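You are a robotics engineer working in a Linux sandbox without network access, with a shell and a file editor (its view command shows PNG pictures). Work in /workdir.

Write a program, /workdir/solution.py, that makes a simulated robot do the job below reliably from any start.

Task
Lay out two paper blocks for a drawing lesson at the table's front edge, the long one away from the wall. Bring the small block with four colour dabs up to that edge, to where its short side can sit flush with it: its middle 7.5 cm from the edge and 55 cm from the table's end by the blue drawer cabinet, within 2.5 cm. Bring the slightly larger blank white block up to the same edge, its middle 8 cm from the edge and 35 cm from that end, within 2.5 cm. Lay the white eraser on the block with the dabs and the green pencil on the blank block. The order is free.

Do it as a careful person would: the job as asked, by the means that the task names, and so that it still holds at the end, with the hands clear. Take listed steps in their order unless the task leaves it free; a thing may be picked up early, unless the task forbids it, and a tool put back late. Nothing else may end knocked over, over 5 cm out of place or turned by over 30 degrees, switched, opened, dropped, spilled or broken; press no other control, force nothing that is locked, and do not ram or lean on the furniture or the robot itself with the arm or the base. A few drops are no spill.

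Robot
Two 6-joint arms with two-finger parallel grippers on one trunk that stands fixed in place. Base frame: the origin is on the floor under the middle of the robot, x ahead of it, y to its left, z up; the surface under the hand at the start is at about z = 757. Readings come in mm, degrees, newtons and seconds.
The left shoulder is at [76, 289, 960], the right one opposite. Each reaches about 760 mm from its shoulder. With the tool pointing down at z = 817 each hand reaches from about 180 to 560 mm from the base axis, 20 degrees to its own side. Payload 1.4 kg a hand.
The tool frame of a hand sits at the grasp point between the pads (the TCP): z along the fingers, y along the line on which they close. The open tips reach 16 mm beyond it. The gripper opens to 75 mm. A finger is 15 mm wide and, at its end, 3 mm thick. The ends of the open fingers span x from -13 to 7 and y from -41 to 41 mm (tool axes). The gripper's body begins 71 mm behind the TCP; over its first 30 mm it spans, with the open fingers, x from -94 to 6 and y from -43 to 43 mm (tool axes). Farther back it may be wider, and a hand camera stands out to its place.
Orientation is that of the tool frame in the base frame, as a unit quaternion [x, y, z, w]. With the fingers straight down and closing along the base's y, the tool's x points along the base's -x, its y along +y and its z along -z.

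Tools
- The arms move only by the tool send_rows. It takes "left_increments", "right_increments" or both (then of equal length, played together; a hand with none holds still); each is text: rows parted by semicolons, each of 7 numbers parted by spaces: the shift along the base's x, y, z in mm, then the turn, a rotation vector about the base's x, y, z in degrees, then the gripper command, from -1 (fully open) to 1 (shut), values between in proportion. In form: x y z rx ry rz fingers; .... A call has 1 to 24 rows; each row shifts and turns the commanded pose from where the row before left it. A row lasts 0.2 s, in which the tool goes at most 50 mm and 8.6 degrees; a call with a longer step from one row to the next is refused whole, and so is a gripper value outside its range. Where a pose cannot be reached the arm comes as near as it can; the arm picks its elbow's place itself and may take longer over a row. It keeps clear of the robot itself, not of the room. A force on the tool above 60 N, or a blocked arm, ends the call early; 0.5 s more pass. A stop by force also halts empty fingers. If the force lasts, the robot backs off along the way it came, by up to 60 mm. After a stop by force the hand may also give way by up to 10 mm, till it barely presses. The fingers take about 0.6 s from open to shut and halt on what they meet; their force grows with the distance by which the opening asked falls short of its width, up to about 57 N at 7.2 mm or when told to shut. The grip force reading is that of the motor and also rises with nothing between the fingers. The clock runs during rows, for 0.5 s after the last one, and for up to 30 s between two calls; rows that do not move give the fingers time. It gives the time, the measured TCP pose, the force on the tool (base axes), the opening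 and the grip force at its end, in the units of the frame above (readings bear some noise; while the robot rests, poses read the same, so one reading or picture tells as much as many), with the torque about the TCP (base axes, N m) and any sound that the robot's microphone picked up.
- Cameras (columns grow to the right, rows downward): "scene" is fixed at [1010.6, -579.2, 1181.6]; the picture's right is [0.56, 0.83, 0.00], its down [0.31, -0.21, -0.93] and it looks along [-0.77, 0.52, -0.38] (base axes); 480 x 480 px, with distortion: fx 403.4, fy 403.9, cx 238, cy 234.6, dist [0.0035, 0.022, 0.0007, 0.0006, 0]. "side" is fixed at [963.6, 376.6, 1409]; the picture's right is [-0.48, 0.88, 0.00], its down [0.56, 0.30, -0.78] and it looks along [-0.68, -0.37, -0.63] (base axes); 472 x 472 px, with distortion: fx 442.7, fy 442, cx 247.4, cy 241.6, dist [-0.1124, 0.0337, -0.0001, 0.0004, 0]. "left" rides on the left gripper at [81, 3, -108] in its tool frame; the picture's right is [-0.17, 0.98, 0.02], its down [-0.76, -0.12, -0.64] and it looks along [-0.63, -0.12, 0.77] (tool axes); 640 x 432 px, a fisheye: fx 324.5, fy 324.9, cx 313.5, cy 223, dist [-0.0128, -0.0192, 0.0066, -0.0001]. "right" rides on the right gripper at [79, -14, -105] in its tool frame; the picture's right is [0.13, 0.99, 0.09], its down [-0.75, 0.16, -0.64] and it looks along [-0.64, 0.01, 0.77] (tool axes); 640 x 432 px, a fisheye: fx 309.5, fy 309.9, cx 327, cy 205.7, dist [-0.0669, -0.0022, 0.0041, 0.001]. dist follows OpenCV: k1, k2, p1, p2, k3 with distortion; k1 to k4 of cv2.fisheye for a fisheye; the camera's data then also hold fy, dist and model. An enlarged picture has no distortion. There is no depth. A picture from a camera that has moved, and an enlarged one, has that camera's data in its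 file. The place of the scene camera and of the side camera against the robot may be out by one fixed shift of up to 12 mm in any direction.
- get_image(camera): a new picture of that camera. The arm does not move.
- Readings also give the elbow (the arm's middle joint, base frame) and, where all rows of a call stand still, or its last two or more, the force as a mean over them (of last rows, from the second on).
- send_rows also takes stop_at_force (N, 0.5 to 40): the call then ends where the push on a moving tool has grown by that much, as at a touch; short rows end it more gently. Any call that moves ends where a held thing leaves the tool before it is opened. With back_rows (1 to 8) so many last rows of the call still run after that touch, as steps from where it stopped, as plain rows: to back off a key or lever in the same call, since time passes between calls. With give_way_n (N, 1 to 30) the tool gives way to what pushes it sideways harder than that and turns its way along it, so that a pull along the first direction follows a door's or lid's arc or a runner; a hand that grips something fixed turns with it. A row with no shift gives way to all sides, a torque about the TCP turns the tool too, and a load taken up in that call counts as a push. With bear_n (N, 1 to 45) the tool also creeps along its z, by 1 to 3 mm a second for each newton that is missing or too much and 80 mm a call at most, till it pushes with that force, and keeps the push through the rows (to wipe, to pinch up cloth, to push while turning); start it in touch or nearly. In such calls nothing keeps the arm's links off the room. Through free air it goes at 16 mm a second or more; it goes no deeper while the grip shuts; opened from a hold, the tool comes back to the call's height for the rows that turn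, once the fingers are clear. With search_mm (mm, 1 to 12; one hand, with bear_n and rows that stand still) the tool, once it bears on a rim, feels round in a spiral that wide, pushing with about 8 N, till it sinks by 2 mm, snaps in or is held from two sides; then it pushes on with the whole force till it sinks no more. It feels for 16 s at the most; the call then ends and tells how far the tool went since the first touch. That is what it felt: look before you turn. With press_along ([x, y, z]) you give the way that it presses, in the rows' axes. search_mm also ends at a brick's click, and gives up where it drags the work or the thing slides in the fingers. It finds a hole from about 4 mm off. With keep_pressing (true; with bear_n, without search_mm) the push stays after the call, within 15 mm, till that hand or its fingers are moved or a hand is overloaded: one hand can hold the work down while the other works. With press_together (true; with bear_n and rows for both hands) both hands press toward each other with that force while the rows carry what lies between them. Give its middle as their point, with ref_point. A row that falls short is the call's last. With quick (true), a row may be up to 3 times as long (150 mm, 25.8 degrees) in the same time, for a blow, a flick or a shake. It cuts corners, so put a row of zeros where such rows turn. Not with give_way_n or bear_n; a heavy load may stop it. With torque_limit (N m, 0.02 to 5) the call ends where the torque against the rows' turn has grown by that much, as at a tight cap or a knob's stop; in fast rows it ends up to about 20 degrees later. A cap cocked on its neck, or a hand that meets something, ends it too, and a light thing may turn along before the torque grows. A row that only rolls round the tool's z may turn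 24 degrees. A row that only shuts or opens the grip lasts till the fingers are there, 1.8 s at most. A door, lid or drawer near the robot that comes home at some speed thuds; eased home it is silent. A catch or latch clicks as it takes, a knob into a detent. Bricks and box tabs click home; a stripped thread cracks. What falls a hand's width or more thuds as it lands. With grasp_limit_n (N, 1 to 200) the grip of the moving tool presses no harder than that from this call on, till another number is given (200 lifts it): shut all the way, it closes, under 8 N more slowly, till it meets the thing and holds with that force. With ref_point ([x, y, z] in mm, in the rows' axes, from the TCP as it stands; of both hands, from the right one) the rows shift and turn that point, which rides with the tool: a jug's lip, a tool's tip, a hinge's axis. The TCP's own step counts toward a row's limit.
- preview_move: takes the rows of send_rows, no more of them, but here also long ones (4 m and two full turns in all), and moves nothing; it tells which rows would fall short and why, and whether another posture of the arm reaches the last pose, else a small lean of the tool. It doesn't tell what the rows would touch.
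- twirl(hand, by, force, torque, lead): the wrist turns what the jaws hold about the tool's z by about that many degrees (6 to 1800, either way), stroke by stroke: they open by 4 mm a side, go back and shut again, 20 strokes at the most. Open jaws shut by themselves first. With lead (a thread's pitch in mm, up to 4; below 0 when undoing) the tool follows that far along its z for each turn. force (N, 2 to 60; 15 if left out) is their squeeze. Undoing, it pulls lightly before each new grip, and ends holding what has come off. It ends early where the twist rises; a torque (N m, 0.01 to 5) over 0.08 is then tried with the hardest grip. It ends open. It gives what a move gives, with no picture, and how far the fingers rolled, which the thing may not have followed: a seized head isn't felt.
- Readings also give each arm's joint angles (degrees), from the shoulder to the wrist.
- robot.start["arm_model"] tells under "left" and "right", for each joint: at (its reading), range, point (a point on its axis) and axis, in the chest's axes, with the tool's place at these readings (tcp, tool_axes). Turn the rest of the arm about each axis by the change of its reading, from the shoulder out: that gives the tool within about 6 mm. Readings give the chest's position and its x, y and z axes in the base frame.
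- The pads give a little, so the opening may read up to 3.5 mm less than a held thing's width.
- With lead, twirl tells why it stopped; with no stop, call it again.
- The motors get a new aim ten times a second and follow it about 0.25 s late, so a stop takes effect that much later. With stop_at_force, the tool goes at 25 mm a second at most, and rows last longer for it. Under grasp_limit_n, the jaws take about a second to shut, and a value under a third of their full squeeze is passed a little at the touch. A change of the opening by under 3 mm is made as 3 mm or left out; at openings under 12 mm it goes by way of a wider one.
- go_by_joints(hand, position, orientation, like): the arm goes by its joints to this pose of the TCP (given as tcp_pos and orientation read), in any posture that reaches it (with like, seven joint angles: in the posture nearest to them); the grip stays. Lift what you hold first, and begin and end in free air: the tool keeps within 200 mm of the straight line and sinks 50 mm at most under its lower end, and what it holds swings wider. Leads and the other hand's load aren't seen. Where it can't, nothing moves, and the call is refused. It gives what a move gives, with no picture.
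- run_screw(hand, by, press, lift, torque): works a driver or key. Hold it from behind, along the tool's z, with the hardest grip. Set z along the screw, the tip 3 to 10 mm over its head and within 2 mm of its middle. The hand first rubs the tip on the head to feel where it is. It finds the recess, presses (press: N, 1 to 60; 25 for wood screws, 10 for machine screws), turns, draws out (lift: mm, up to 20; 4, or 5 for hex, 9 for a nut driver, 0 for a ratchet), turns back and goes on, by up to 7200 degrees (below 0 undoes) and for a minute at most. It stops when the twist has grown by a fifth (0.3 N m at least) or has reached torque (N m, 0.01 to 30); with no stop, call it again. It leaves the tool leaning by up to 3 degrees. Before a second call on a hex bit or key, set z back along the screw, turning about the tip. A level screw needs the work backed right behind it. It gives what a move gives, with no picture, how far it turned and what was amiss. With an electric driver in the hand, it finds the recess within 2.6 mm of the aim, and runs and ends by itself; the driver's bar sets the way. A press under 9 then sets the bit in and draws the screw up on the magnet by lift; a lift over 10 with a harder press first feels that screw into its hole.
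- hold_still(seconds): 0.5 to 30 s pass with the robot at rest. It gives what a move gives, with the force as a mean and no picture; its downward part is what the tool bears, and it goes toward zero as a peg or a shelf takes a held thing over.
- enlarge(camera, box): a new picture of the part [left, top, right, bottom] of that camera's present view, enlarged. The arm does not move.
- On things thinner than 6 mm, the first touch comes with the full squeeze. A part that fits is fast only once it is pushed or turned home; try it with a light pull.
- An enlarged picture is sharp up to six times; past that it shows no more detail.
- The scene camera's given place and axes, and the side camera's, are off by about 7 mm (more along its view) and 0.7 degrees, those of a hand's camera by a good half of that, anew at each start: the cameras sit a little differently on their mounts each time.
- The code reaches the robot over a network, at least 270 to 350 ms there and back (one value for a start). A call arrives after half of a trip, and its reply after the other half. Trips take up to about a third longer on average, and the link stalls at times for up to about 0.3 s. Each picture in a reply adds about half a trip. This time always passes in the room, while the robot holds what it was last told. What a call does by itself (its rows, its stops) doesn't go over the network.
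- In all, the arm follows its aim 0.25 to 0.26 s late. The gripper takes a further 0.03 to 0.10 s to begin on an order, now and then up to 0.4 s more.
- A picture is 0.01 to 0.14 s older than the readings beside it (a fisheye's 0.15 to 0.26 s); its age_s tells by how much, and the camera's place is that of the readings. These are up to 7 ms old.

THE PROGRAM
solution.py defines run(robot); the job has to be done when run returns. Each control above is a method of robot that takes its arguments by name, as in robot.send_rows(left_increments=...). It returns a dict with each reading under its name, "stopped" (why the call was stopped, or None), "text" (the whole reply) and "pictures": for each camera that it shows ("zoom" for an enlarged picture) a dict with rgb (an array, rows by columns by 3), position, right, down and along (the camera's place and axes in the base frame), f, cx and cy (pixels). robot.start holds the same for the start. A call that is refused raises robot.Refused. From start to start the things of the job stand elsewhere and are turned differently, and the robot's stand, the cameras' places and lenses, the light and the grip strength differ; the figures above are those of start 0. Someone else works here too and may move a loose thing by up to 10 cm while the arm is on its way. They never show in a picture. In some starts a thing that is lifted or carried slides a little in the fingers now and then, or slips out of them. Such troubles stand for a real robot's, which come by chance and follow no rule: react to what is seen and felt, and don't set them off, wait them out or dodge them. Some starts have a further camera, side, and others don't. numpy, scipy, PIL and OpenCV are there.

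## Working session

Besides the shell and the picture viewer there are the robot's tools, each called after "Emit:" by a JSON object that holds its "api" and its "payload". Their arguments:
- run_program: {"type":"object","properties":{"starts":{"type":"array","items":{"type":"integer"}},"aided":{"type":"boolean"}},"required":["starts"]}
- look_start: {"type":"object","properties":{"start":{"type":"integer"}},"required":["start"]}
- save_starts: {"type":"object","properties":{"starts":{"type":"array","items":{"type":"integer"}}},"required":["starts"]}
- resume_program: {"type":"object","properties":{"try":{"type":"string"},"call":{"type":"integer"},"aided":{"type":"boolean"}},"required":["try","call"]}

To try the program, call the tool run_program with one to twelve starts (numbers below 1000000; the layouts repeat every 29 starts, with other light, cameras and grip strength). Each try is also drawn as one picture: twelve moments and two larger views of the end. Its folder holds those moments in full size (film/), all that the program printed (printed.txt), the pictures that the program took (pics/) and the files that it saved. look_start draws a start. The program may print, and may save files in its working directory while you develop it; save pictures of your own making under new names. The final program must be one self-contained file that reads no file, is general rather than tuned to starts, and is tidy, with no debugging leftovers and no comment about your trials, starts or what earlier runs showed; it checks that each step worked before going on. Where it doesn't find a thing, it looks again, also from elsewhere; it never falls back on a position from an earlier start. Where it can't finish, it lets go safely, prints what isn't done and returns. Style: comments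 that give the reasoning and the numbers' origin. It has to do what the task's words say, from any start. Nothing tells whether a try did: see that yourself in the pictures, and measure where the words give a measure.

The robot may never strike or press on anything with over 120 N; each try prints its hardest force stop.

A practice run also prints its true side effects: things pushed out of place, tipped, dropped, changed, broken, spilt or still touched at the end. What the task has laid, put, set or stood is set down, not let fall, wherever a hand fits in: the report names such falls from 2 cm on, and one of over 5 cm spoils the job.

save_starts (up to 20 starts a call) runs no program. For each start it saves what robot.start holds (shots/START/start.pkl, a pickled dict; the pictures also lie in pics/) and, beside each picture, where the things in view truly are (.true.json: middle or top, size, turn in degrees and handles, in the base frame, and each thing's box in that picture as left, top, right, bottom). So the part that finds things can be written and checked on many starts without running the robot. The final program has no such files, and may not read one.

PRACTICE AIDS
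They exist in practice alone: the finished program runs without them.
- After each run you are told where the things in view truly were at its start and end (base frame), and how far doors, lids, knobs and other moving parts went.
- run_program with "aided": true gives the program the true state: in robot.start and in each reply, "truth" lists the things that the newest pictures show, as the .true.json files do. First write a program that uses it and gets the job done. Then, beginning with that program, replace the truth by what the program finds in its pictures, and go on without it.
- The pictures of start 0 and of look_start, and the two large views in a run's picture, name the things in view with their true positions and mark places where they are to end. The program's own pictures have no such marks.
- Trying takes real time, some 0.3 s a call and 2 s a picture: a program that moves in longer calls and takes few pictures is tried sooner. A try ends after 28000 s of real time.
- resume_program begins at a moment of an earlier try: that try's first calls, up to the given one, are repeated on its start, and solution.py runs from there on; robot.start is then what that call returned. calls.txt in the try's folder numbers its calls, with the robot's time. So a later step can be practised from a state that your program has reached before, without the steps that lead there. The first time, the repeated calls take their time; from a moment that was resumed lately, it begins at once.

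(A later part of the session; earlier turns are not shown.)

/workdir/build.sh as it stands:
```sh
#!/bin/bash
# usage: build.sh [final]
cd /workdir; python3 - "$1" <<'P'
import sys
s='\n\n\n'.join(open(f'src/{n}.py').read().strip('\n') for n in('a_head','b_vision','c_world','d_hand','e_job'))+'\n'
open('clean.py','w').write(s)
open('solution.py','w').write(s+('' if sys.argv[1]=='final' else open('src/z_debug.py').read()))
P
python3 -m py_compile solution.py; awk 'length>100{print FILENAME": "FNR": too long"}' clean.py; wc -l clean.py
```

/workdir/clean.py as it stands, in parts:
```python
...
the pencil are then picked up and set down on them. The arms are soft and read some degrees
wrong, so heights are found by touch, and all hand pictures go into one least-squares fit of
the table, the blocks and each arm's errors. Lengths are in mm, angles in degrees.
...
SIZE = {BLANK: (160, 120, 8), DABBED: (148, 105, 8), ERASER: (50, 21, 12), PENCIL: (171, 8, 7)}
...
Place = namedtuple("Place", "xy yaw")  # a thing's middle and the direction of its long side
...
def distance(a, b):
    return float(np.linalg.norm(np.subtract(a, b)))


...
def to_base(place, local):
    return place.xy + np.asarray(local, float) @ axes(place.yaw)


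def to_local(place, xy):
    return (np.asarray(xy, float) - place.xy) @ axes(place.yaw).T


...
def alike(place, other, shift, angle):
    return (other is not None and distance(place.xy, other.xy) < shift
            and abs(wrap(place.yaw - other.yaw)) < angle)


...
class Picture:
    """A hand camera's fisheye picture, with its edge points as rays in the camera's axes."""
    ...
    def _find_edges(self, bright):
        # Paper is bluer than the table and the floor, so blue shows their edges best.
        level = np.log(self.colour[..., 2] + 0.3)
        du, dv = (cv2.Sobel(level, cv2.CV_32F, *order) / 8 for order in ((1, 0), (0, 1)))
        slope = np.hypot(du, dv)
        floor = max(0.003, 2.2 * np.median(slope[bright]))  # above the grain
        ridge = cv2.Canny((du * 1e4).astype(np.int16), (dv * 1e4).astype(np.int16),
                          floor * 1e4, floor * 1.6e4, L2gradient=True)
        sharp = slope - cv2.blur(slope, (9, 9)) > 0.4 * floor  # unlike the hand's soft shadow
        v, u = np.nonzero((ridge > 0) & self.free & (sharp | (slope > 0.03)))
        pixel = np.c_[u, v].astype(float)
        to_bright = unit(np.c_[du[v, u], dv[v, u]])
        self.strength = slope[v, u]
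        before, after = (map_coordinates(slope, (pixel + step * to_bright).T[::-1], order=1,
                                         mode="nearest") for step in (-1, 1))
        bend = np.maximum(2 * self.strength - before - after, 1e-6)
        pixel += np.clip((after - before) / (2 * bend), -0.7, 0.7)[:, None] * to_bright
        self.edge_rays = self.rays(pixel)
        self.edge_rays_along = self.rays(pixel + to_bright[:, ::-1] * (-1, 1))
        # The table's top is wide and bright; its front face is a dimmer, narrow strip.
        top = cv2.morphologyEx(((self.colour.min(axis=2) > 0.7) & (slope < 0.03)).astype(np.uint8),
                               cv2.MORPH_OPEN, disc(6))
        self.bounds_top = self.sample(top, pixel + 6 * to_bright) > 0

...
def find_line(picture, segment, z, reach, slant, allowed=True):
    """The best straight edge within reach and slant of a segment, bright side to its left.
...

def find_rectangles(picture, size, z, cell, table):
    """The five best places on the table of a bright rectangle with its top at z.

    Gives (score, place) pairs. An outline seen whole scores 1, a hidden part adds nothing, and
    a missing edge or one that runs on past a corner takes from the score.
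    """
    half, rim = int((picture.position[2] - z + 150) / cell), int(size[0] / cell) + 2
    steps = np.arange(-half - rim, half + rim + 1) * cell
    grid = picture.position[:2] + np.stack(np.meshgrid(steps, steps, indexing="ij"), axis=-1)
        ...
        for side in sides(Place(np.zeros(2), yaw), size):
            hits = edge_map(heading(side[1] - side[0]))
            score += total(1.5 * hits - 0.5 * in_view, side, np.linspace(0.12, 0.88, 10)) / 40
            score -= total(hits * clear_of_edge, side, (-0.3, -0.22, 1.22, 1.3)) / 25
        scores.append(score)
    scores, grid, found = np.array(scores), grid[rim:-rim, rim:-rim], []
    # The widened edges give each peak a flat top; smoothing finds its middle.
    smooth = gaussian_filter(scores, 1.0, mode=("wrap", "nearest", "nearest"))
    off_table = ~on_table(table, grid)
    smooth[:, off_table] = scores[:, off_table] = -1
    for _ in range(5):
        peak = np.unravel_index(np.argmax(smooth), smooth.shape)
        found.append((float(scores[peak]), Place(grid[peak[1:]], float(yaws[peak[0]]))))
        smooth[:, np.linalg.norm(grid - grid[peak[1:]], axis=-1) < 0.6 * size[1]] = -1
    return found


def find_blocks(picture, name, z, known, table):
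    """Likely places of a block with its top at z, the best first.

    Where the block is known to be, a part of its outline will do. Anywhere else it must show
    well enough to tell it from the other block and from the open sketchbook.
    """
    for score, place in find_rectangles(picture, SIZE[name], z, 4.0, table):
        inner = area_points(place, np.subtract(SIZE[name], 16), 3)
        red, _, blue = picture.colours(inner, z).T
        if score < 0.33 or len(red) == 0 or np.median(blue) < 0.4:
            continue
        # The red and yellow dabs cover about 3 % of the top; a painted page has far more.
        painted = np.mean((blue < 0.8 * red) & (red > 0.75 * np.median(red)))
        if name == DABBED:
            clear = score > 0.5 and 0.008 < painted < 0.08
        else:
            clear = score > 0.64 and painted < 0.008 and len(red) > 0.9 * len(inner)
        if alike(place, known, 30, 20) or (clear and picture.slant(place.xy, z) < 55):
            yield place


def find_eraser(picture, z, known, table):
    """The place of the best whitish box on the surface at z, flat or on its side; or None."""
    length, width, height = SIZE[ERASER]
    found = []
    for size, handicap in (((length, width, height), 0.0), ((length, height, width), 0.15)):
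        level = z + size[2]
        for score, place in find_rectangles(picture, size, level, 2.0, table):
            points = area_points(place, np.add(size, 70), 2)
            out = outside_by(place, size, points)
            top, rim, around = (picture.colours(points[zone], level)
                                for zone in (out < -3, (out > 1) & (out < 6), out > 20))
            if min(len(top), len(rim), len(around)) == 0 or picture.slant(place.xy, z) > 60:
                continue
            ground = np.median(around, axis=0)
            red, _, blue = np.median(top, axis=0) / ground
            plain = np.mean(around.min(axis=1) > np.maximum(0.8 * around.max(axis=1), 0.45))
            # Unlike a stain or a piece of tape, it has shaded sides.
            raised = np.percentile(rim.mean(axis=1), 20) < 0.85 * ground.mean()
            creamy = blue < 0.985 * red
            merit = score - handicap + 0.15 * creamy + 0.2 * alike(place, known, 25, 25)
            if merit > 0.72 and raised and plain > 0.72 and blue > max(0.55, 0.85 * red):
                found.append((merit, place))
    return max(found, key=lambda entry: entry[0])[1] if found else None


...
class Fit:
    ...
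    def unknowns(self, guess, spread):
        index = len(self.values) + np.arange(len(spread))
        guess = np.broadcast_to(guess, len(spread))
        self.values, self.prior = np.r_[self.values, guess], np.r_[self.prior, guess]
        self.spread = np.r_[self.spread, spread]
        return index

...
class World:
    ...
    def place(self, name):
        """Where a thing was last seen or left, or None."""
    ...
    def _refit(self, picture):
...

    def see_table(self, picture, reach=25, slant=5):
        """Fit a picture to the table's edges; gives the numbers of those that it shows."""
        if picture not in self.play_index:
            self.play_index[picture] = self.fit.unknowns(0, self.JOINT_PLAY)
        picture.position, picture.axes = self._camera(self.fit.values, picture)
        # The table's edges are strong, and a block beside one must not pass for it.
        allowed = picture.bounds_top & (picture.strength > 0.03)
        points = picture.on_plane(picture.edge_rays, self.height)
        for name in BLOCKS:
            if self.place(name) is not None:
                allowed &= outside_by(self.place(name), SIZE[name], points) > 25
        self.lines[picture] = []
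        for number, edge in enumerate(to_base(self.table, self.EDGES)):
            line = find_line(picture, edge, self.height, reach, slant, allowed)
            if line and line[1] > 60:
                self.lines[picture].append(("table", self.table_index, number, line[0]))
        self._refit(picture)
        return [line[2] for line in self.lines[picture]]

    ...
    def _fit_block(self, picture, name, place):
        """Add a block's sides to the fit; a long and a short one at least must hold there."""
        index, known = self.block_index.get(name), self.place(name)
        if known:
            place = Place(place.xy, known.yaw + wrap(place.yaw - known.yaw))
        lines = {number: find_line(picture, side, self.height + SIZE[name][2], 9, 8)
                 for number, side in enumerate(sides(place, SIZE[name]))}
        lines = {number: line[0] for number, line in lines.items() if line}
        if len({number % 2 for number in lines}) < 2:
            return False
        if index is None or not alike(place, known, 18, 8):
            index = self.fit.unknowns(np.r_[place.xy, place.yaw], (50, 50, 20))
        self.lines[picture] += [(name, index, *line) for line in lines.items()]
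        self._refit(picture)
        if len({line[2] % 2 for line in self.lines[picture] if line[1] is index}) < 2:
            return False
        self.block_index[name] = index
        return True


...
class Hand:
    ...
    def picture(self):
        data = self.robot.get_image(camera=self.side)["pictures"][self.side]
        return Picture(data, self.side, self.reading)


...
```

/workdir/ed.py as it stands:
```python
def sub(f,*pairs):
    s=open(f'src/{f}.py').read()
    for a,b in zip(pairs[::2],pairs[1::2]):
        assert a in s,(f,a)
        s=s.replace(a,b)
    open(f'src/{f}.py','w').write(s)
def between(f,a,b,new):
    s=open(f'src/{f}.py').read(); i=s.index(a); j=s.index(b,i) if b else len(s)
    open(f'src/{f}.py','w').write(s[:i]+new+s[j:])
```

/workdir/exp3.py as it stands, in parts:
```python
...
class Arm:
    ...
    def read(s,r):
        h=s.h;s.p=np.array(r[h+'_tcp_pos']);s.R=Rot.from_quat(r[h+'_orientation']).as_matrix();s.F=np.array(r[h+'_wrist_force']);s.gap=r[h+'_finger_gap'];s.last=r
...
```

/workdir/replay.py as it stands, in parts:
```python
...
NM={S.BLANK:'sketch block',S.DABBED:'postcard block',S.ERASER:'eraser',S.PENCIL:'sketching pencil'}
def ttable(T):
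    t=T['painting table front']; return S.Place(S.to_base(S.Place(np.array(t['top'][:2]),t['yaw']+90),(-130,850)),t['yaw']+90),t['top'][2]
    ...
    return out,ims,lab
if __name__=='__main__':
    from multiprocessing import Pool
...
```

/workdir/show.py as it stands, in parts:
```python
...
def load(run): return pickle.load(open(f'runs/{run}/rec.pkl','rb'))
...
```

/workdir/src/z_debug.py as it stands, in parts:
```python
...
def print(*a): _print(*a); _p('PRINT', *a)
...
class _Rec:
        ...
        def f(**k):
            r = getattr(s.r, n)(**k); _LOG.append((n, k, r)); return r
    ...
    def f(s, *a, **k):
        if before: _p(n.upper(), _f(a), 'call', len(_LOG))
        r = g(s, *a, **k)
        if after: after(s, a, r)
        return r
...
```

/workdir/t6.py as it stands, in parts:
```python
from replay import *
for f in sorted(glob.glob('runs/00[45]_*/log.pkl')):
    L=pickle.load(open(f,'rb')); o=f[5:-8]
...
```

View /workdir/pics/m.png

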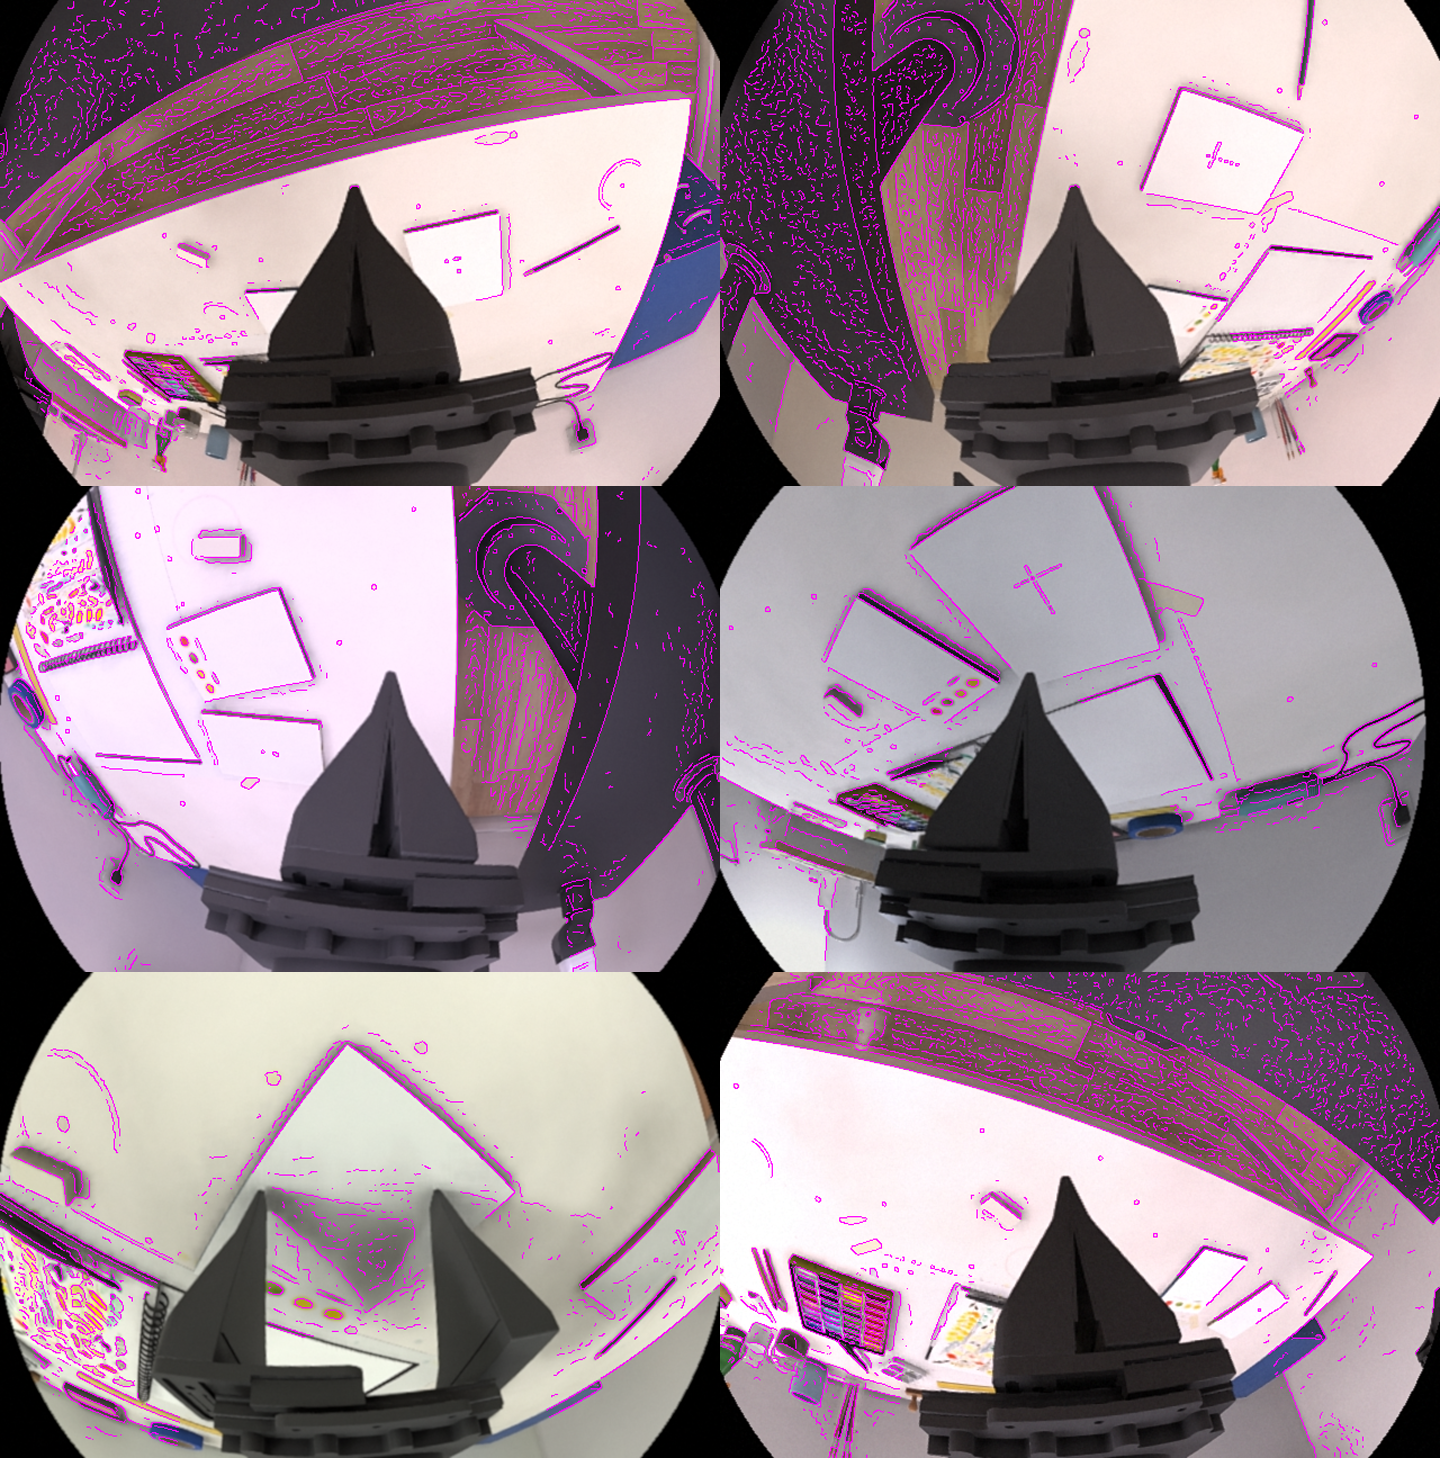

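```bash
cd /workdir && export OMP_NUM_THREADS=1 OPENBLAS_NUM_THREADS=1; cat > t10.py <<'E'
import sys,pickle,glob,types,numpy as np,cv2
from replay import NM,ttable
src=open('clean.py').read()
V={'B':(0,0,1),'GB':(0,.4,.6),'RGB':(.15,.35,.5)}
M={}
for k,w in V.items():
  for fl in (0.003,0.002):
    m=types.ModuleType('m'); exec(src.replace('np.log(self.colour[..., 2] + 0.3)',f'np.log(self.colour @ np.float32({w}) + 0.3)').replace('max(0.003,',f'max({fl},'),m.__dict__); M[k,fl]=m
def one(f):
    L=pickle.load(open(f,'rb')); C=pickle.load(open(f[:-7]+'cal.pkl','rb')); out=[]; tt,_=ttable(L[1]['all'])
    for i,r in enumerate(L[1:]):
        tg=[k for k,v in NM.items() if r['tag'].endswith(v) and k!='pencil']
        if not tg or not r['tag'].startswith(('hover','press','after','laid')): continue
        n=tg[0]; h=r['hand']
        for k,S in M.items():
            tab=S.Place(*C['table']); P=S.Picture(r['pictures'][h],h,r['state']); P.position,P.axes=C['cams'][i]; xy=S.to_base(tab,S.to_local(tt,r['all'][NM[n]]['centre'][:2]))
            F=S.find_rectangles(P,S.SIZE[n],C['z']+S.SIZE[n][2]+8*r['tag'].startswith('laid'),2. if n=='eraser' else 4.,tab)
            out.append((k,n=='eraser',r['tag'][:5]=='press',max([s for s,p in F if S.distance(p.xy,xy)<18],default=0),max([s for s,p in F if S.distance(p.xy,xy)>=18],default=0)))
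    return out
if __name__=='__main__':
    from multiprocessing import Pool
    cv2.setNumThreads(1); np.set_printoptions(precision=2)
    O=sum(Pool(2,maxtasksperchild=1).map(one,sorted(glob.glob('runs/00[45]_*/log.pkl')),1),[])
    for g in ((False,False),(False,True),(True,False)):
        for k in M:
            X=np.array([o[3:] for o in O if o[0]==k and o[1:3]==g]); print(g,k,len(X),np.percentile(X[:,0],[0,5,10,25,50]),np.percentile(X[:,1],[50,90,100]))
E
time python3 t10.py
```

```text
(False, False) ('B', 0.003) 88 [0.   0.67 0.73 0.81 0.84] [0.38 0.5  0.77]
(False, False) ('B', 0.002) 88 [0.   0.67 0.73 0.81 0.84] [0.38 0.5  0.77]
(False, False) ('GB', 0.003) 88 [0.   0.66 0.71 0.8  0.84] [0.39 0.54 0.77]
(False, False) ('GB', 0.002) 88 [0.   0.66 0.71 0.8  0.84] [0.39 0.54 0.77]
(False, False) ('RGB', 0.003) 88 [0.   0.67 0.71 0.8  0.83] [0.39 0.55 0.77]
(False, False) ('RGB', 0.002) 88 [0.   0.67 0.71 0.8  0.83] [0.4  0.55 0.77]
(False, True) ('B', 0.003) 30 [0.   0.38 0.4  0.46 0.6 ] [0.38 0.49 0.57]
(False, True) ('B', 0.002) 30 [0.   0.38 0.4  0.46 0.6 ] [0.38 0.5  0.57]
(False, True) ('GB', 0.003) 30 [0.   0.38 0.4  0.44 0.6 ] [0.37 0.49 0.57]
(False, True) ('GB', 0.002) 30 [0.   0.38 0.4  0.44 0.6 ] [0.37 0.49 0.57]
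(False, True) ('RGB', 0.003) 30 [0.   0.38 0.4  0.44 0.6 ] [0.37 0.45 0.57]
(False, True) ('RGB', 0.002) 30 [0.   0.38 0.4  0.44 0.6 ] [0.37 0.45 0.57]
(True, False) ('B', 0.003) 44 [0.33 0.58 0.62 0.81 0.96] [0.39 0.62 0.7 ]
(True, False) ('B', 0.002) 44 [0.33 0.58 0.62 0.81 0.96] [0.39 0.62 0.7 ]
(True, False) ('GB', 0.003) 44 [0.36 0.59 0.64 0.84 1.  ] [0.37 0.62 0.69]
(True, False) ('GB', 0.002) 44 [0.36 0.59 0.64 0.84 1.  ] [0.37 0.62 0.69]
(True, False) ('RGB', 0.003) 44 [0.4  0.59 0.64 0.88 1.  ] [0.38 0.62 0.69]
(True, False) ('RGB', 0.002) 44 [0.4  0.59 0.64 0.88 1.  ] [0.38 0.62 0.69]
real	1m12.456s
user	2m15.514s
sys	0m1.535s
```

```bash
cd /workdir && python3 - <<'E'
from ed import *
sub('b_vision','''        # Paper is bluer than the table and the floor, so blue shows their edges best.
        level = np.log(self.colour[..., 2] + 0.3)
''','''        # Paper is bluer than the table and the floor; green helps where blue is overexposed.
        level = np.log(0.4 * self.colour[..., 1] + 0.6 * self.colour[..., 2] + 0.3)
''',
'size, z, cell, table)','size, z, cell, known, table)','4.0, table)','4.0, known, table)','2.0, table)','2.0, known, table)',
'''    off_table = ~on_table''','''    if known:  # a head start, so that a half hidden thing is not crowded out
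        smooth[:, np.linalg.norm(grid - known.xy, axis=-1) < 25] += 0.15
    off_table = ~on_table''',
'score < 0.33 or','score < 0.25 or','score > 0.64 and','score > 0.62 and','> 0.9 * len(inner)','> 0.88 * len(inner)')
sub('c_world','''        self.lines[picture] = []
        for number, edge in enumerate(to_base(self.table, self.EDGES)):
            line = find_line(picture, edge, self.height, reach, slant, allowed)
            if line and line[1] > 60:
''','''        # Far off, 1.5 degrees of error shift an edge a long way over the plane.
        height = picture.position[2] - self.height
        squares = ((points - picture.position[:2]) ** 2).sum(axis=1)
        reach = reach + np.minimum(np.radians(1.5) * squares / height, 90)
        self.lines[picture] = []
        for number, edge in enumerate(to_base(self.table, self.EDGES)):
            # From low beyond an edge, the top's face (some 30 mm) looks as wide as a top.
            beyond = max(0, (to_local(self.table, picture.position[:2]) * (-1, 1))[number])
            if picture.focal[0] * 30 * beyond / (beyond ** 2 + height ** 2) > 18:
                continue
            line = find_line(picture, edge, self.height, reach, slant, allowed)
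            if line and line[1] > 60:
''','def see_table(self, picture, reach=25, slant=5)','def see_table(self, picture, reach=20, slant=6)')
between('c_world',"        if index is None or not alike",None,'''        # Within 30 mm it is taken as unmoved, which ties the pictures together, if that fits.
        unmoved = [index] if index is not None and alike(place, known, 30, 8) else []
        for index in unmoved + [None]:
            if index is None:
                index = self.fit.unknowns(np.r_[place.xy, place.yaw], (50, 50, 20))
            others = list(self.lines[picture])
            self.lines[picture] += [(name, index, *line) for line in lines.items()]
            self._refit(picture)
            kept = [line[2] for line in self.lines[picture] if line[1] is index]
            if (len({number % 2 for number in kept}) == 2
                    and len(self.lines[picture]) >= len(others) + len(lines) - 1):
                self.block_index[name] = index
                return True
            self.lines[picture] = others
            self._refit(picture)
        return False
''')
E
./build.sh; cat > score.py <<'E'
"""score.py NNN: judge runs from their reports (truth at the end)."""
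import sys,glob,re,numpy as np
import clean as S
for d in [d for a in sys.argv[1:] for d in sorted(glob.glob(f'runs/{a}_*'),key=lambda s:int(s.split('start')[1]))]:
    print(d, sorted(x.split('/')[-1] for x in glob.glob(d+'/*')))
E
python3 score.py 006; tail -3 runs/006_start0/calls.txt | cut -c1-200; cat runs/006_start0/printed.txt; df -h /workdir | tail -1; du -sh runs/006_start0
```

```text
1104 clean.py
runs/006_start0 ['calls.txt', 'film', 'film.png', 'out.txt', 'pics', 'printed.txt', 'rec.pkl', 'solution.py']
runs/006_start5 ['calls.txt', 'film', 'film.png', 'out.txt', 'pics', 'printed.txt', 'rec.pkl', 'solution.py']
234 317.4 s send_rows
235 317.7 s get_image
236 321.1 s send_rows
solution.py:1114: RuntimeWarning: invalid value encountered in arccos
  _wrap(Hand, 'touch', lambda s, a, r: _p('  TOUCHED', s.pose[0] - a[0], 'lean %.0f' % np.degrees(np.arccos(-a[1][2, 2] * .99999))), True)
/dev/vda        252G  2.4G   79G   3% /
48M	runs/006_start0
```

Emit:
{"api": "run_program", "payload": {"starts": [5,9,14,16,24,25]}}

```text
start 5: the program ran to its end; ended at 276 s after 189 calls; force stops 0; side effects: none; picture: runs/007_start5/film.png
truly, at the start (base frame, mm): postcard block middle [483.0, -69.0, 769.0], turned -95.0 degrees; painting table front top [407.0, -342.0, 765.0], turned -95.0 degrees; sketch block middle [584.0, 194.0, 769.0], turned -109.0 degrees; eraser middle [404.0, -337.0, 771.0], turned -157.0 degrees; sketching pencil middle [588.0, 366.0, 768.0], turned -95.0 degrees; round brush middle [598.0, -323.0, 780.0], turned 87.0 degrees; crimson paint pan middle [623.0, -552.0, 773.0], turned -91.0 degrees; ochre yellow paint pan middle [622.0, -597.0, 773.0], turned -91.0 degrees; rose madder paint pan middle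 [650.0, -552.0, 773.0], turned -91.0 degrees; forest green paint pan middle [621.0, -642.0, 773.0], turned -91.0 degrees; lemon yellow paint pan middle [649.0, -597.0, 773.0], turned -91.0 degrees
truly, at the end (base frame, mm): postcard block middle [378.0, -38.0, 769.0], turned -95.0 degrees; painting table front top [407.0, -342.0, 765.0], turned -95.0 degrees; sketch block middle [403.0, 162.0, 769.0], turned -95.0 degrees; eraser middle [381.0, -42.0, 779.0], turned 176.0 degrees; sketching pencil middle [396.0, 170.0, 776.0], turned 142.0 degrees; round brush middle [598.0, -323.0, 780.0], turned 87.0 degrees
truly, parts that move: sketchbook cover turns from 0 (shut) to 180 (open) degrees: 180 at the start, 180 to 180 on the way, 180 at the end; painted page turns from 0 (shut) to 180 (open) degrees: -0 at the start, -0 to -0 on the way, -0 at the end

start 9: the program ran to its end; ended at 466 s after 309 calls; force stops 0; side effects: none; picture: runs/007_start9/film.png
truly, at the start (base frame, mm): postcard block middle [558.0, -110.0, 761.0], turned -99.0 degrees; painting table front top [438.0, -312.0, 757.0], turned -91.0 degrees; sketch block middle [512.0, 164.0, 761.0], turned -91.0 degrees; eraser middle [385.0, -187.0, 763.0], turned -136.0 degrees; sketching pencil middle [542.0, 337.0, 760.0], turned -74.0 degrees; crimson paint pan middle [655.0, -466.0, 765.0], turned -99.0 degrees; ochre yellow paint pan middle [647.0, -510.0, 765.0], turned -99.0 degrees; forest green paint pan middle [640.0, -555.0, 765.0], turned -99.0 degrees; white paint pan middle [633.0, -598.0, 765.0], turned -99.0 degrees; round brush middle [662.0, -290.0, 771.0], turned 90.0 degrees; rose madder paint pan middle [682.0, -470.0, 765.0], turned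 -99.0 degrees; lemon yellow paint pan middle [675.0, -514.0, 765.0], turned -99.0 degrees
truly, at the end (base frame, mm): postcard block middle [391.0, -14.0, 761.0], turned -91.0 degrees; painting table front top [438.0, -312.0, 757.0], turned -91.0 degrees; sketch block middle [400.0, 185.0, 761.0], turned -91.0 degrees; eraser middle [390.0, -14.0, 771.0], turned 179.0 degrees; sketching pencil middle [401.0, 180.0, 768.0], turned -35.0 degrees; round brush middle [662.0, -290.0, 771.0], turned 90.0 degrees
truly, parts that move: sketchbook cover turns from 0 (shut) to 180 (open) degrees: 180 at the start, 180 to 180 on the way, 180 at the end; painted page turns from 0 (shut) to 180 (open) degrees: -0 at the start, -0 to -0 on the way, -0 at the end

start 14: the program ran to its end; ended at 283 s after 189 calls; force stops 0; side effects: none; picture: runs/007_start14/film.png
truly, at the start (base frame, mm): postcard block middle [499.0, -108.0, 769.0], turned -88.0 degrees; painting table front top [436.0, -314.0, 765.0], turned -89.0 degrees; sketch block middle [545.0, 46.0, 769.0], turned -88.0 degrees; eraser middle [483.0, -299.0, 771.0], turned 149.0 degrees; sketching pencil middle [528.0, 309.0, 768.0], turned 95.0 degrees; ochre yellow paint pan middle [663.0, -504.0, 773.0], turned -96.0 degrees; crimson paint pan middle [667.0, -459.0, 773.0], turned -96.0 degrees; round brush middle [640.0, -287.0, 780.0], turned 91.0 degrees; forest green paint pan middle [658.0, -548.0, 773.0], turned -96.0 degrees
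truly, at the end (base frame, mm): postcard block middle [378.0, -10.0, 769.0], turned -87.0 degrees; painting table front top [436.0, -314.0, 765.0], turned -89.0 degrees; sketch block middle [380.0, 187.0, 769.0], turned -93.0 degrees; eraser middle [379.0, -5.0, 779.0], turned -178.0 degrees; sketching pencil middle [368.0, 196.0, 776.0], turned 145.0 degrees; round brush middle [640.0, -287.0, 780.0], turned 91.0 degrees
truly, parts that move: sketchbook cover turns from 0 (shut) to 180 (open) degrees: 180 at the start, 180 to 180 on the way, 180 at the end; painted page turns from 0 (shut) to 180 (open) degrees: -0 at the start, -0 to -0 on the way, -0 at the end

start 16: the program ran to its end; ended at 318 s after 220 calls; force stops 0; side effects: none; picture: runs/007_start16/film.png
truly, at the start (base frame, mm): postcard block middle [482.0, 14.0, 768.0], turned -93.0 degrees; painting table front top [408.0, -340.0, 764.0], turned -93.0 degrees; sketch block middle [549.0, 208.0, 768.0], turned -112.0 degrees; eraser middle [413.0, -331.0, 770.0], turned -120.0 degrees; sketching pencil middle [470.0, 411.0, 767.0], turned -161.0 degrees; round brush middle [598.0, -262.0, 778.0], turned 80.0 degrees
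truly, at the end (base frame, mm): postcard block middle [372.0, -37.0, 768.0], turned -93.0 degrees; painting table front top [408.0, -340.0, 764.0], turned -93.0 degrees; sketch block middle [390.0, 162.0, 768.0], turned -93.0 degrees; eraser middle [374.0, -41.0, 778.0], turned 177.0 degrees; sketching pencil middle [381.0, 171.0, 775.0], turned 144.0 degrees; round brush middle [598.0, -262.0, 778.0], turned 80.0 degrees
truly, parts that move: sketchbook cover turns from 0 (shut) to 180 (open) degrees: 180 at the start, 180 to 180 on the way, 180 at the end; painted page turns from 0 (shut) to 180 (open) degrees: -0 at the start, -0 to -0 on the way, -0 at the end
blank block: the blank block is not where it was seen

start 24: the program ran to its end; ended at 269 s after 185 calls; force stops 0; side effects: none; picture: runs/007_start24/film.png
truly, at the start (base frame, mm): postcard block middle [519.0, -62.0, 758.0], turned -85.0 degrees; painting table front top [431.0, -337.0, 754.0], turned -92.0 degrees; sketch block middle [569.0, 83.0, 758.0], turned -87.0 degrees; eraser middle [527.0, -211.0, 760.0], turned 72.0 degrees; sketching pencil middle [567.0, 396.0, 757.0], turned -82.0 degrees; round brush middle [636.0, -320.0, 769.0], turned 88.0 degrees
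truly, at the end (base frame, mm): postcard block middle [390.0, -40.0, 758.0], turned -92.0 degrees; painting table front top [431.0, -337.0, 754.0], turned -92.0 degrees; sketch block middle [402.0, 160.0, 758.0], turned -93.0 degrees; eraser middle [391.0, -41.0, 768.0], turned -2.0 degrees; sketching pencil middle [391.0, 166.0, 765.0], turned 144.0 degrees; round brush middle [636.0, -320.0, 769.0], turned 88.0 degrees
truly, parts that move: sketchbook cover turns from 0 (shut) to 180 (open) degrees: 180 at the start, 180 to 180 on the way, 180 at the end; painted page turns from 0 (shut) to 180 (open) degrees: -0 at the start, -0 to -0 on the way, -0 at the end

start 25: the program ran to its end; ended at 312 s after 217 calls; force stops 0; side effects: none; picture: runs/007_start25/film.png
truly, at the start (base frame, mm): postcard block middle [512.0, -161.0, 767.0], turned -86.0 degrees; painting table front top [405.0, -369.0, 764.0], turned -93.0 degrees; sketch block middle [536.0, -10.0, 767.0], turned -103.0 degrees; eraser middle [486.0, -276.0, 769.0], turned 162.0 degrees; sketching pencil middle [491.0, 412.0, 767.0], turned -17.0 degrees; round brush middle [634.0, -324.0, 778.0], turned 84.0 degrees
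truly, at the end (base frame, mm): postcard block middle [367.0, -71.0, 767.0], turned -92.0 degrees; painting table front top [405.0, -369.0, 764.0], turned -93.0 degrees; sketch block middle [376.0, 133.0, 767.0], turned -96.0 degrees; eraser middle [366.0, -74.0, 777.0], turned 177.0 degrees; sketching pencil middle [377.0, 132.0, 775.0], turned -39.0 degrees; round brush middle [634.0, -324.0, 778.0], turned 84.0 degrees
truly, parts that move: sketchbook cover turns from 0 (shut) to 180 (open) degrees: 180 at the start, 180 to 180 on the way, 180 at the end; painted page turns from 0 (shut) to 180 (open) degrees: -0 at the start, -0 to -0 on the way, -0 at the end
```

```bash
cd /workdir && cat > score.py <<'E'
"""stdin lines: start  dab_x dab_y  tab_x tab_y tab_yaw  bl_x bl_y"""
import sys,numpy as np
import clean as S
for l in sys.stdin:
    s,dx,dy,tx,ty,a,bx,by=map(float,l.split()); t=S.Place(S.to_base(S.Place(np.array([tx,ty]),a+90),(-130,850)),a+90)
    d=S.to_local(t,(dx,dy))-(75,-550); b=S.to_local(t,(bx,by))-(80,-350)
    print('%d dabbed %+.0f %+.0f (%.0f)  blank %+.0f %+.0f (%.0f)'%(s,*d,np.hypot(*d),*b,np.hypot(*b)))
E
python3 score.py <<'E'
0 335 -87 387 -388 -91 343 112
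5 378 -38 407 -342 -95 403 162
9 391 -14 438 -312 -91 400 185
14 378 -10 436 -314 -89 380 187
16 372 -37 408 -340 -93 390 162
24 390 -40 431 -337 -92 402 160
25 367 -71 405 -369 -93 376 133
E
cat > brief.py <<'E'
import sys,glob,re
for d in [d for a in sys.argv[1:] for d in sorted(glob.glob(f'runs/{a}' if '_' in a else f'runs/{a}_*'),key=lambda s:int(s.split('start')[1]))]:
    o=[]
    for l in open(d+'/out.txt'):
        w=l.split()
        if not w: continue
        if w[0] in('FIND','SLIDE','LAY'): o.append(' '+(w[0][0].lower() if w[0]=='FIND' else w[0][0])+w[1][1])
        elif w[0]=='PIC': o.append('.')
        elif w[0]=='TOUCHED':
            v=[float(x) for x in re.findall(r'-?\d+\.?\d*',l)]; o.append('T' if abs(v[2])<5.5 and (v[0]**2+v[1]**2)<49 else 'T(%.0f,%.0f,%.0f)'%tuple(v[:3]))
        elif w[0]=='ROUTE': o.append('r')
        elif w[0]=='RISE': o.append('^')
        elif w[0]=='RELEASE': o.append('o')
        elif w[0]=='PRINT': o.append(' <'+' '.join(w[1:]).split(': ',1)[-1][:60]+'>')
        elif 'RESET' in l: o.append('!')
        elif w[0]=='Traceback': o.append(' CRASH')
    print(d[5:],''.join(o))
E
python3 brief.py 007; grep -v -E "^     [lr] t" runs/007_start9/out.txt | grep -E "SLIDE|LAY|FIND|saw dab|saw bla|TOUCHED" | cut -c1-80 | sed -n 8,75p
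```

```text
0 dabbed -2 +0 (2)  blank -3 -1 (3)
5 dabbed -0 +0 (0)  blank +2 +2 (3)
9 dabbed +3 -3 (4)  blank +3 -4 (5)
14 dabbed +2 +5 (5)  blank +3 +2 (3)
16 dabbed +3 +1 (3)  blank +6 +0 (6)
24 dabbed +4 -5 (6)  blank +4 -4 (6)
25 dabbed +1 -4 (5)  blank -5 -0 (5)
007_start5 ..... fp. fb. Sb.T.r.^ fb. fd. Sd.T.r.^ fd. fe. Le.TTo fe. fp. Lp.T.To fp. fb. fd. fe. fp.
007_start9 ..... fd.. fb. Sb.T.r.^ fb. fd. Sd..T.r.^ fd. Sd.T.r.^ fd. Sd.T.r.^ fd. Sd.T.r.^ fd. Sd.T.r.^ fd. Sd.T.r.^ fd. fe. Le.TTo fe. fp. Lp.T.To fp. fb. fd. fe. fp.
007_start14 ..... fb. Sb.T(0,0,13).r.r.r.^ fb. fd. Sd.T(-0,-0,8).r.r.^ fd. fe. Le.T(-0,-1,7)T(2,2,7)o fe. fp. Lp.T(-2,0,7).T(2,-1,6)o fp. fb. fd. fe. fp.
007_start16 ..... fb. Sb.T(2,0,-7).^. <the blank block is not where it was seen> fb.... Sb.T.r.r.^ fb. fd. Sd.T.r.^ fd. fe. Le.TTo fe. fp. Lp.T.To fp. fb. fd. fe. fp.
007_start24 ..... fb. Sb.T.r.^ fb. fd. Sd.T.r.^ fd. fe. Le.TTo fe. fp. Lp.T.To fp. fb. fd. fe. fp.
007_start25 ..... fb.. fe... fb. Sb.T.r.r.r.^ fb. fd. Sd.T(1,0,-6).r.^ fd. fe. Le.T(1,0,-6)To fe. fp. Lp.T.To fp. fb. fd. fe. fp.
      saw blank block (520 157 -1.9) table (192 -370 -0.0) 4
      saw dabbed block (564 -118 -10.1) table (245 -643 -8.2) 4
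SLIDE [blank block] call 20
      saw blank block (521 156 -1.9) table (192 -370 -0.0) 4
  TOUCHED [ 0.7 -0.2  2.6] lean 3
      saw blank block (518 157 -1.8) table (192 -368 0.1) 4
      saw blank block (409 180 -1.9) table (81 -351 0.0) 3
FIND [blank block] call 50
      saw blank block (408 181 -1.9) table (80 -349 0.0) 4
      saw dabbed block (562 -116 -10.1) table (244 -641 -8.2) 3
FIND [dabbed block] call 52
      saw dabbed block (565 -105 -10.2) table (253 -622 -7.3) 3
SLIDE [dabbed block] call 55
      saw dabbed block (552 -118 -11.5) table (248 -629 -7.7) 4
      saw dabbed block (550 -119 -11.9) table (248 -628 -7.9) 4
  TOUCHED [-1.8 -0.7 -4. ] lean 7
      saw dabbed block (551 -120 -11.9) table (248 -629 -7.9) 3
      saw dabbed block (379 -34 -4.2) table (73 -553 0.0) 4
FIND [dabbed block] call 91
      saw blank block (401 167 -4.4) table (80 -350 -0.1) 3
      saw dabbed block (396 -36 -5.0) table (90 -553 -0.7) 4
SLIDE [dabbed block] call 93
      saw dabbed block (395 -36 -4.9) table (90 -553 -0.6) 4
  TOUCHED [ 2.3  1.5 -2.8] lean 3
      saw dabbed block (381 -34 -4.7) table (75 -552 -0.3) 3
      saw dabbed block (380 -33 -4.6) table (75 -550 -0.2) 3
FIND [dabbed block] call 115
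      saw blank block (401 166 -4.5) table (80 -350 -0.1) 3
      saw dabbed block (396 -36 -4.8) table (91 -552 -0.4) 4
SLIDE [dabbed block] call 117
      saw dabbed block (396 -35 -4.8) table (90 -552 -0.4) 4
  TOUCHED [ 0.2 -0.3 -3.3] lean 3
      saw dabbed block (381 -33 -4.6) table (75 -551 -0.3) 3
      saw dabbed block (380 -35 -4.6) table (75 -553 -0.1) 3
FIND [dabbed block] call 139
      saw blank block (401 166 -4.6) table (81 -350 -0.2) 3
      saw dabbed block (396 -36 -4.8) table (91 -553 -0.4) 4
SLIDE [dabbed block] call 141
      saw dabbed block (396 -36 -4.8) table (91 -553 -0.4) 4
  TOUCHED [-0.3  0.6 -2.7] lean 3
      saw dabbed block (380 -33 -4.6) table (75 -551 -0.2) 3
      saw dabbed block (380 -34 -4.6) table (75 -551 -0.2) 3
FIND [dabbed block] call 164
      saw blank block (402 166 -4.6) table (81 -350 -0.2) 3
      saw dabbed block (397 -36 -4.8) table (91 -553 -0.4) 4
SLIDE [dabbed block] call 166
      saw dabbed block (396 -36 -4.8) table (91 -553 -0.4) 4
  TOUCHED [ 2.5  2.3 -2.4] lean 3
      saw dabbed block (381 -34 -4.6) table (75 -551 -0.2) 3
      saw dabbed block (381 -33 -4.6) table (75 -551 -0.2) 3
FIND [dabbed block] call 188
      saw blank block (402 166 -4.6) table (81 -350 -0.2) 3
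      saw dabbed block (397 -36 -4.7) table (91 -553 -0.3) 4
SLIDE [dabbed block] call 190
      saw dabbed block (396 -36 -4.7) table (91 -553 -0.3) 4
  TOUCHED [ 1.5  1.  -2.2] lean 3
      saw dabbed block (396 -36 -4.7) table (91 -553 -0.3) 4
      saw dabbed block (380 -30 -4.6) table (74 -548 -0.3) 4
FIND [dabbed block] call 213
      saw blank block (402 166 -4.6) table (81 -351 -0.2) 3
      saw dabbed block (382 -31 -4.6) table (76 -549 -0.2) 4
FIND [eraser] call 215
      saw blank block (402 165 -4.6) table (81 -351 -0.2) 4
      saw dabbed block (381 -33 -4.6) table (76 -550 -0.2) 4
LAY [eraser] call 217
  TOUCHED [ 0.   0.4 -2.5] lean 3
  TOUCHED [ 2.6  0.3 -2.3] lean 3
FIND [eraser] call 252
```

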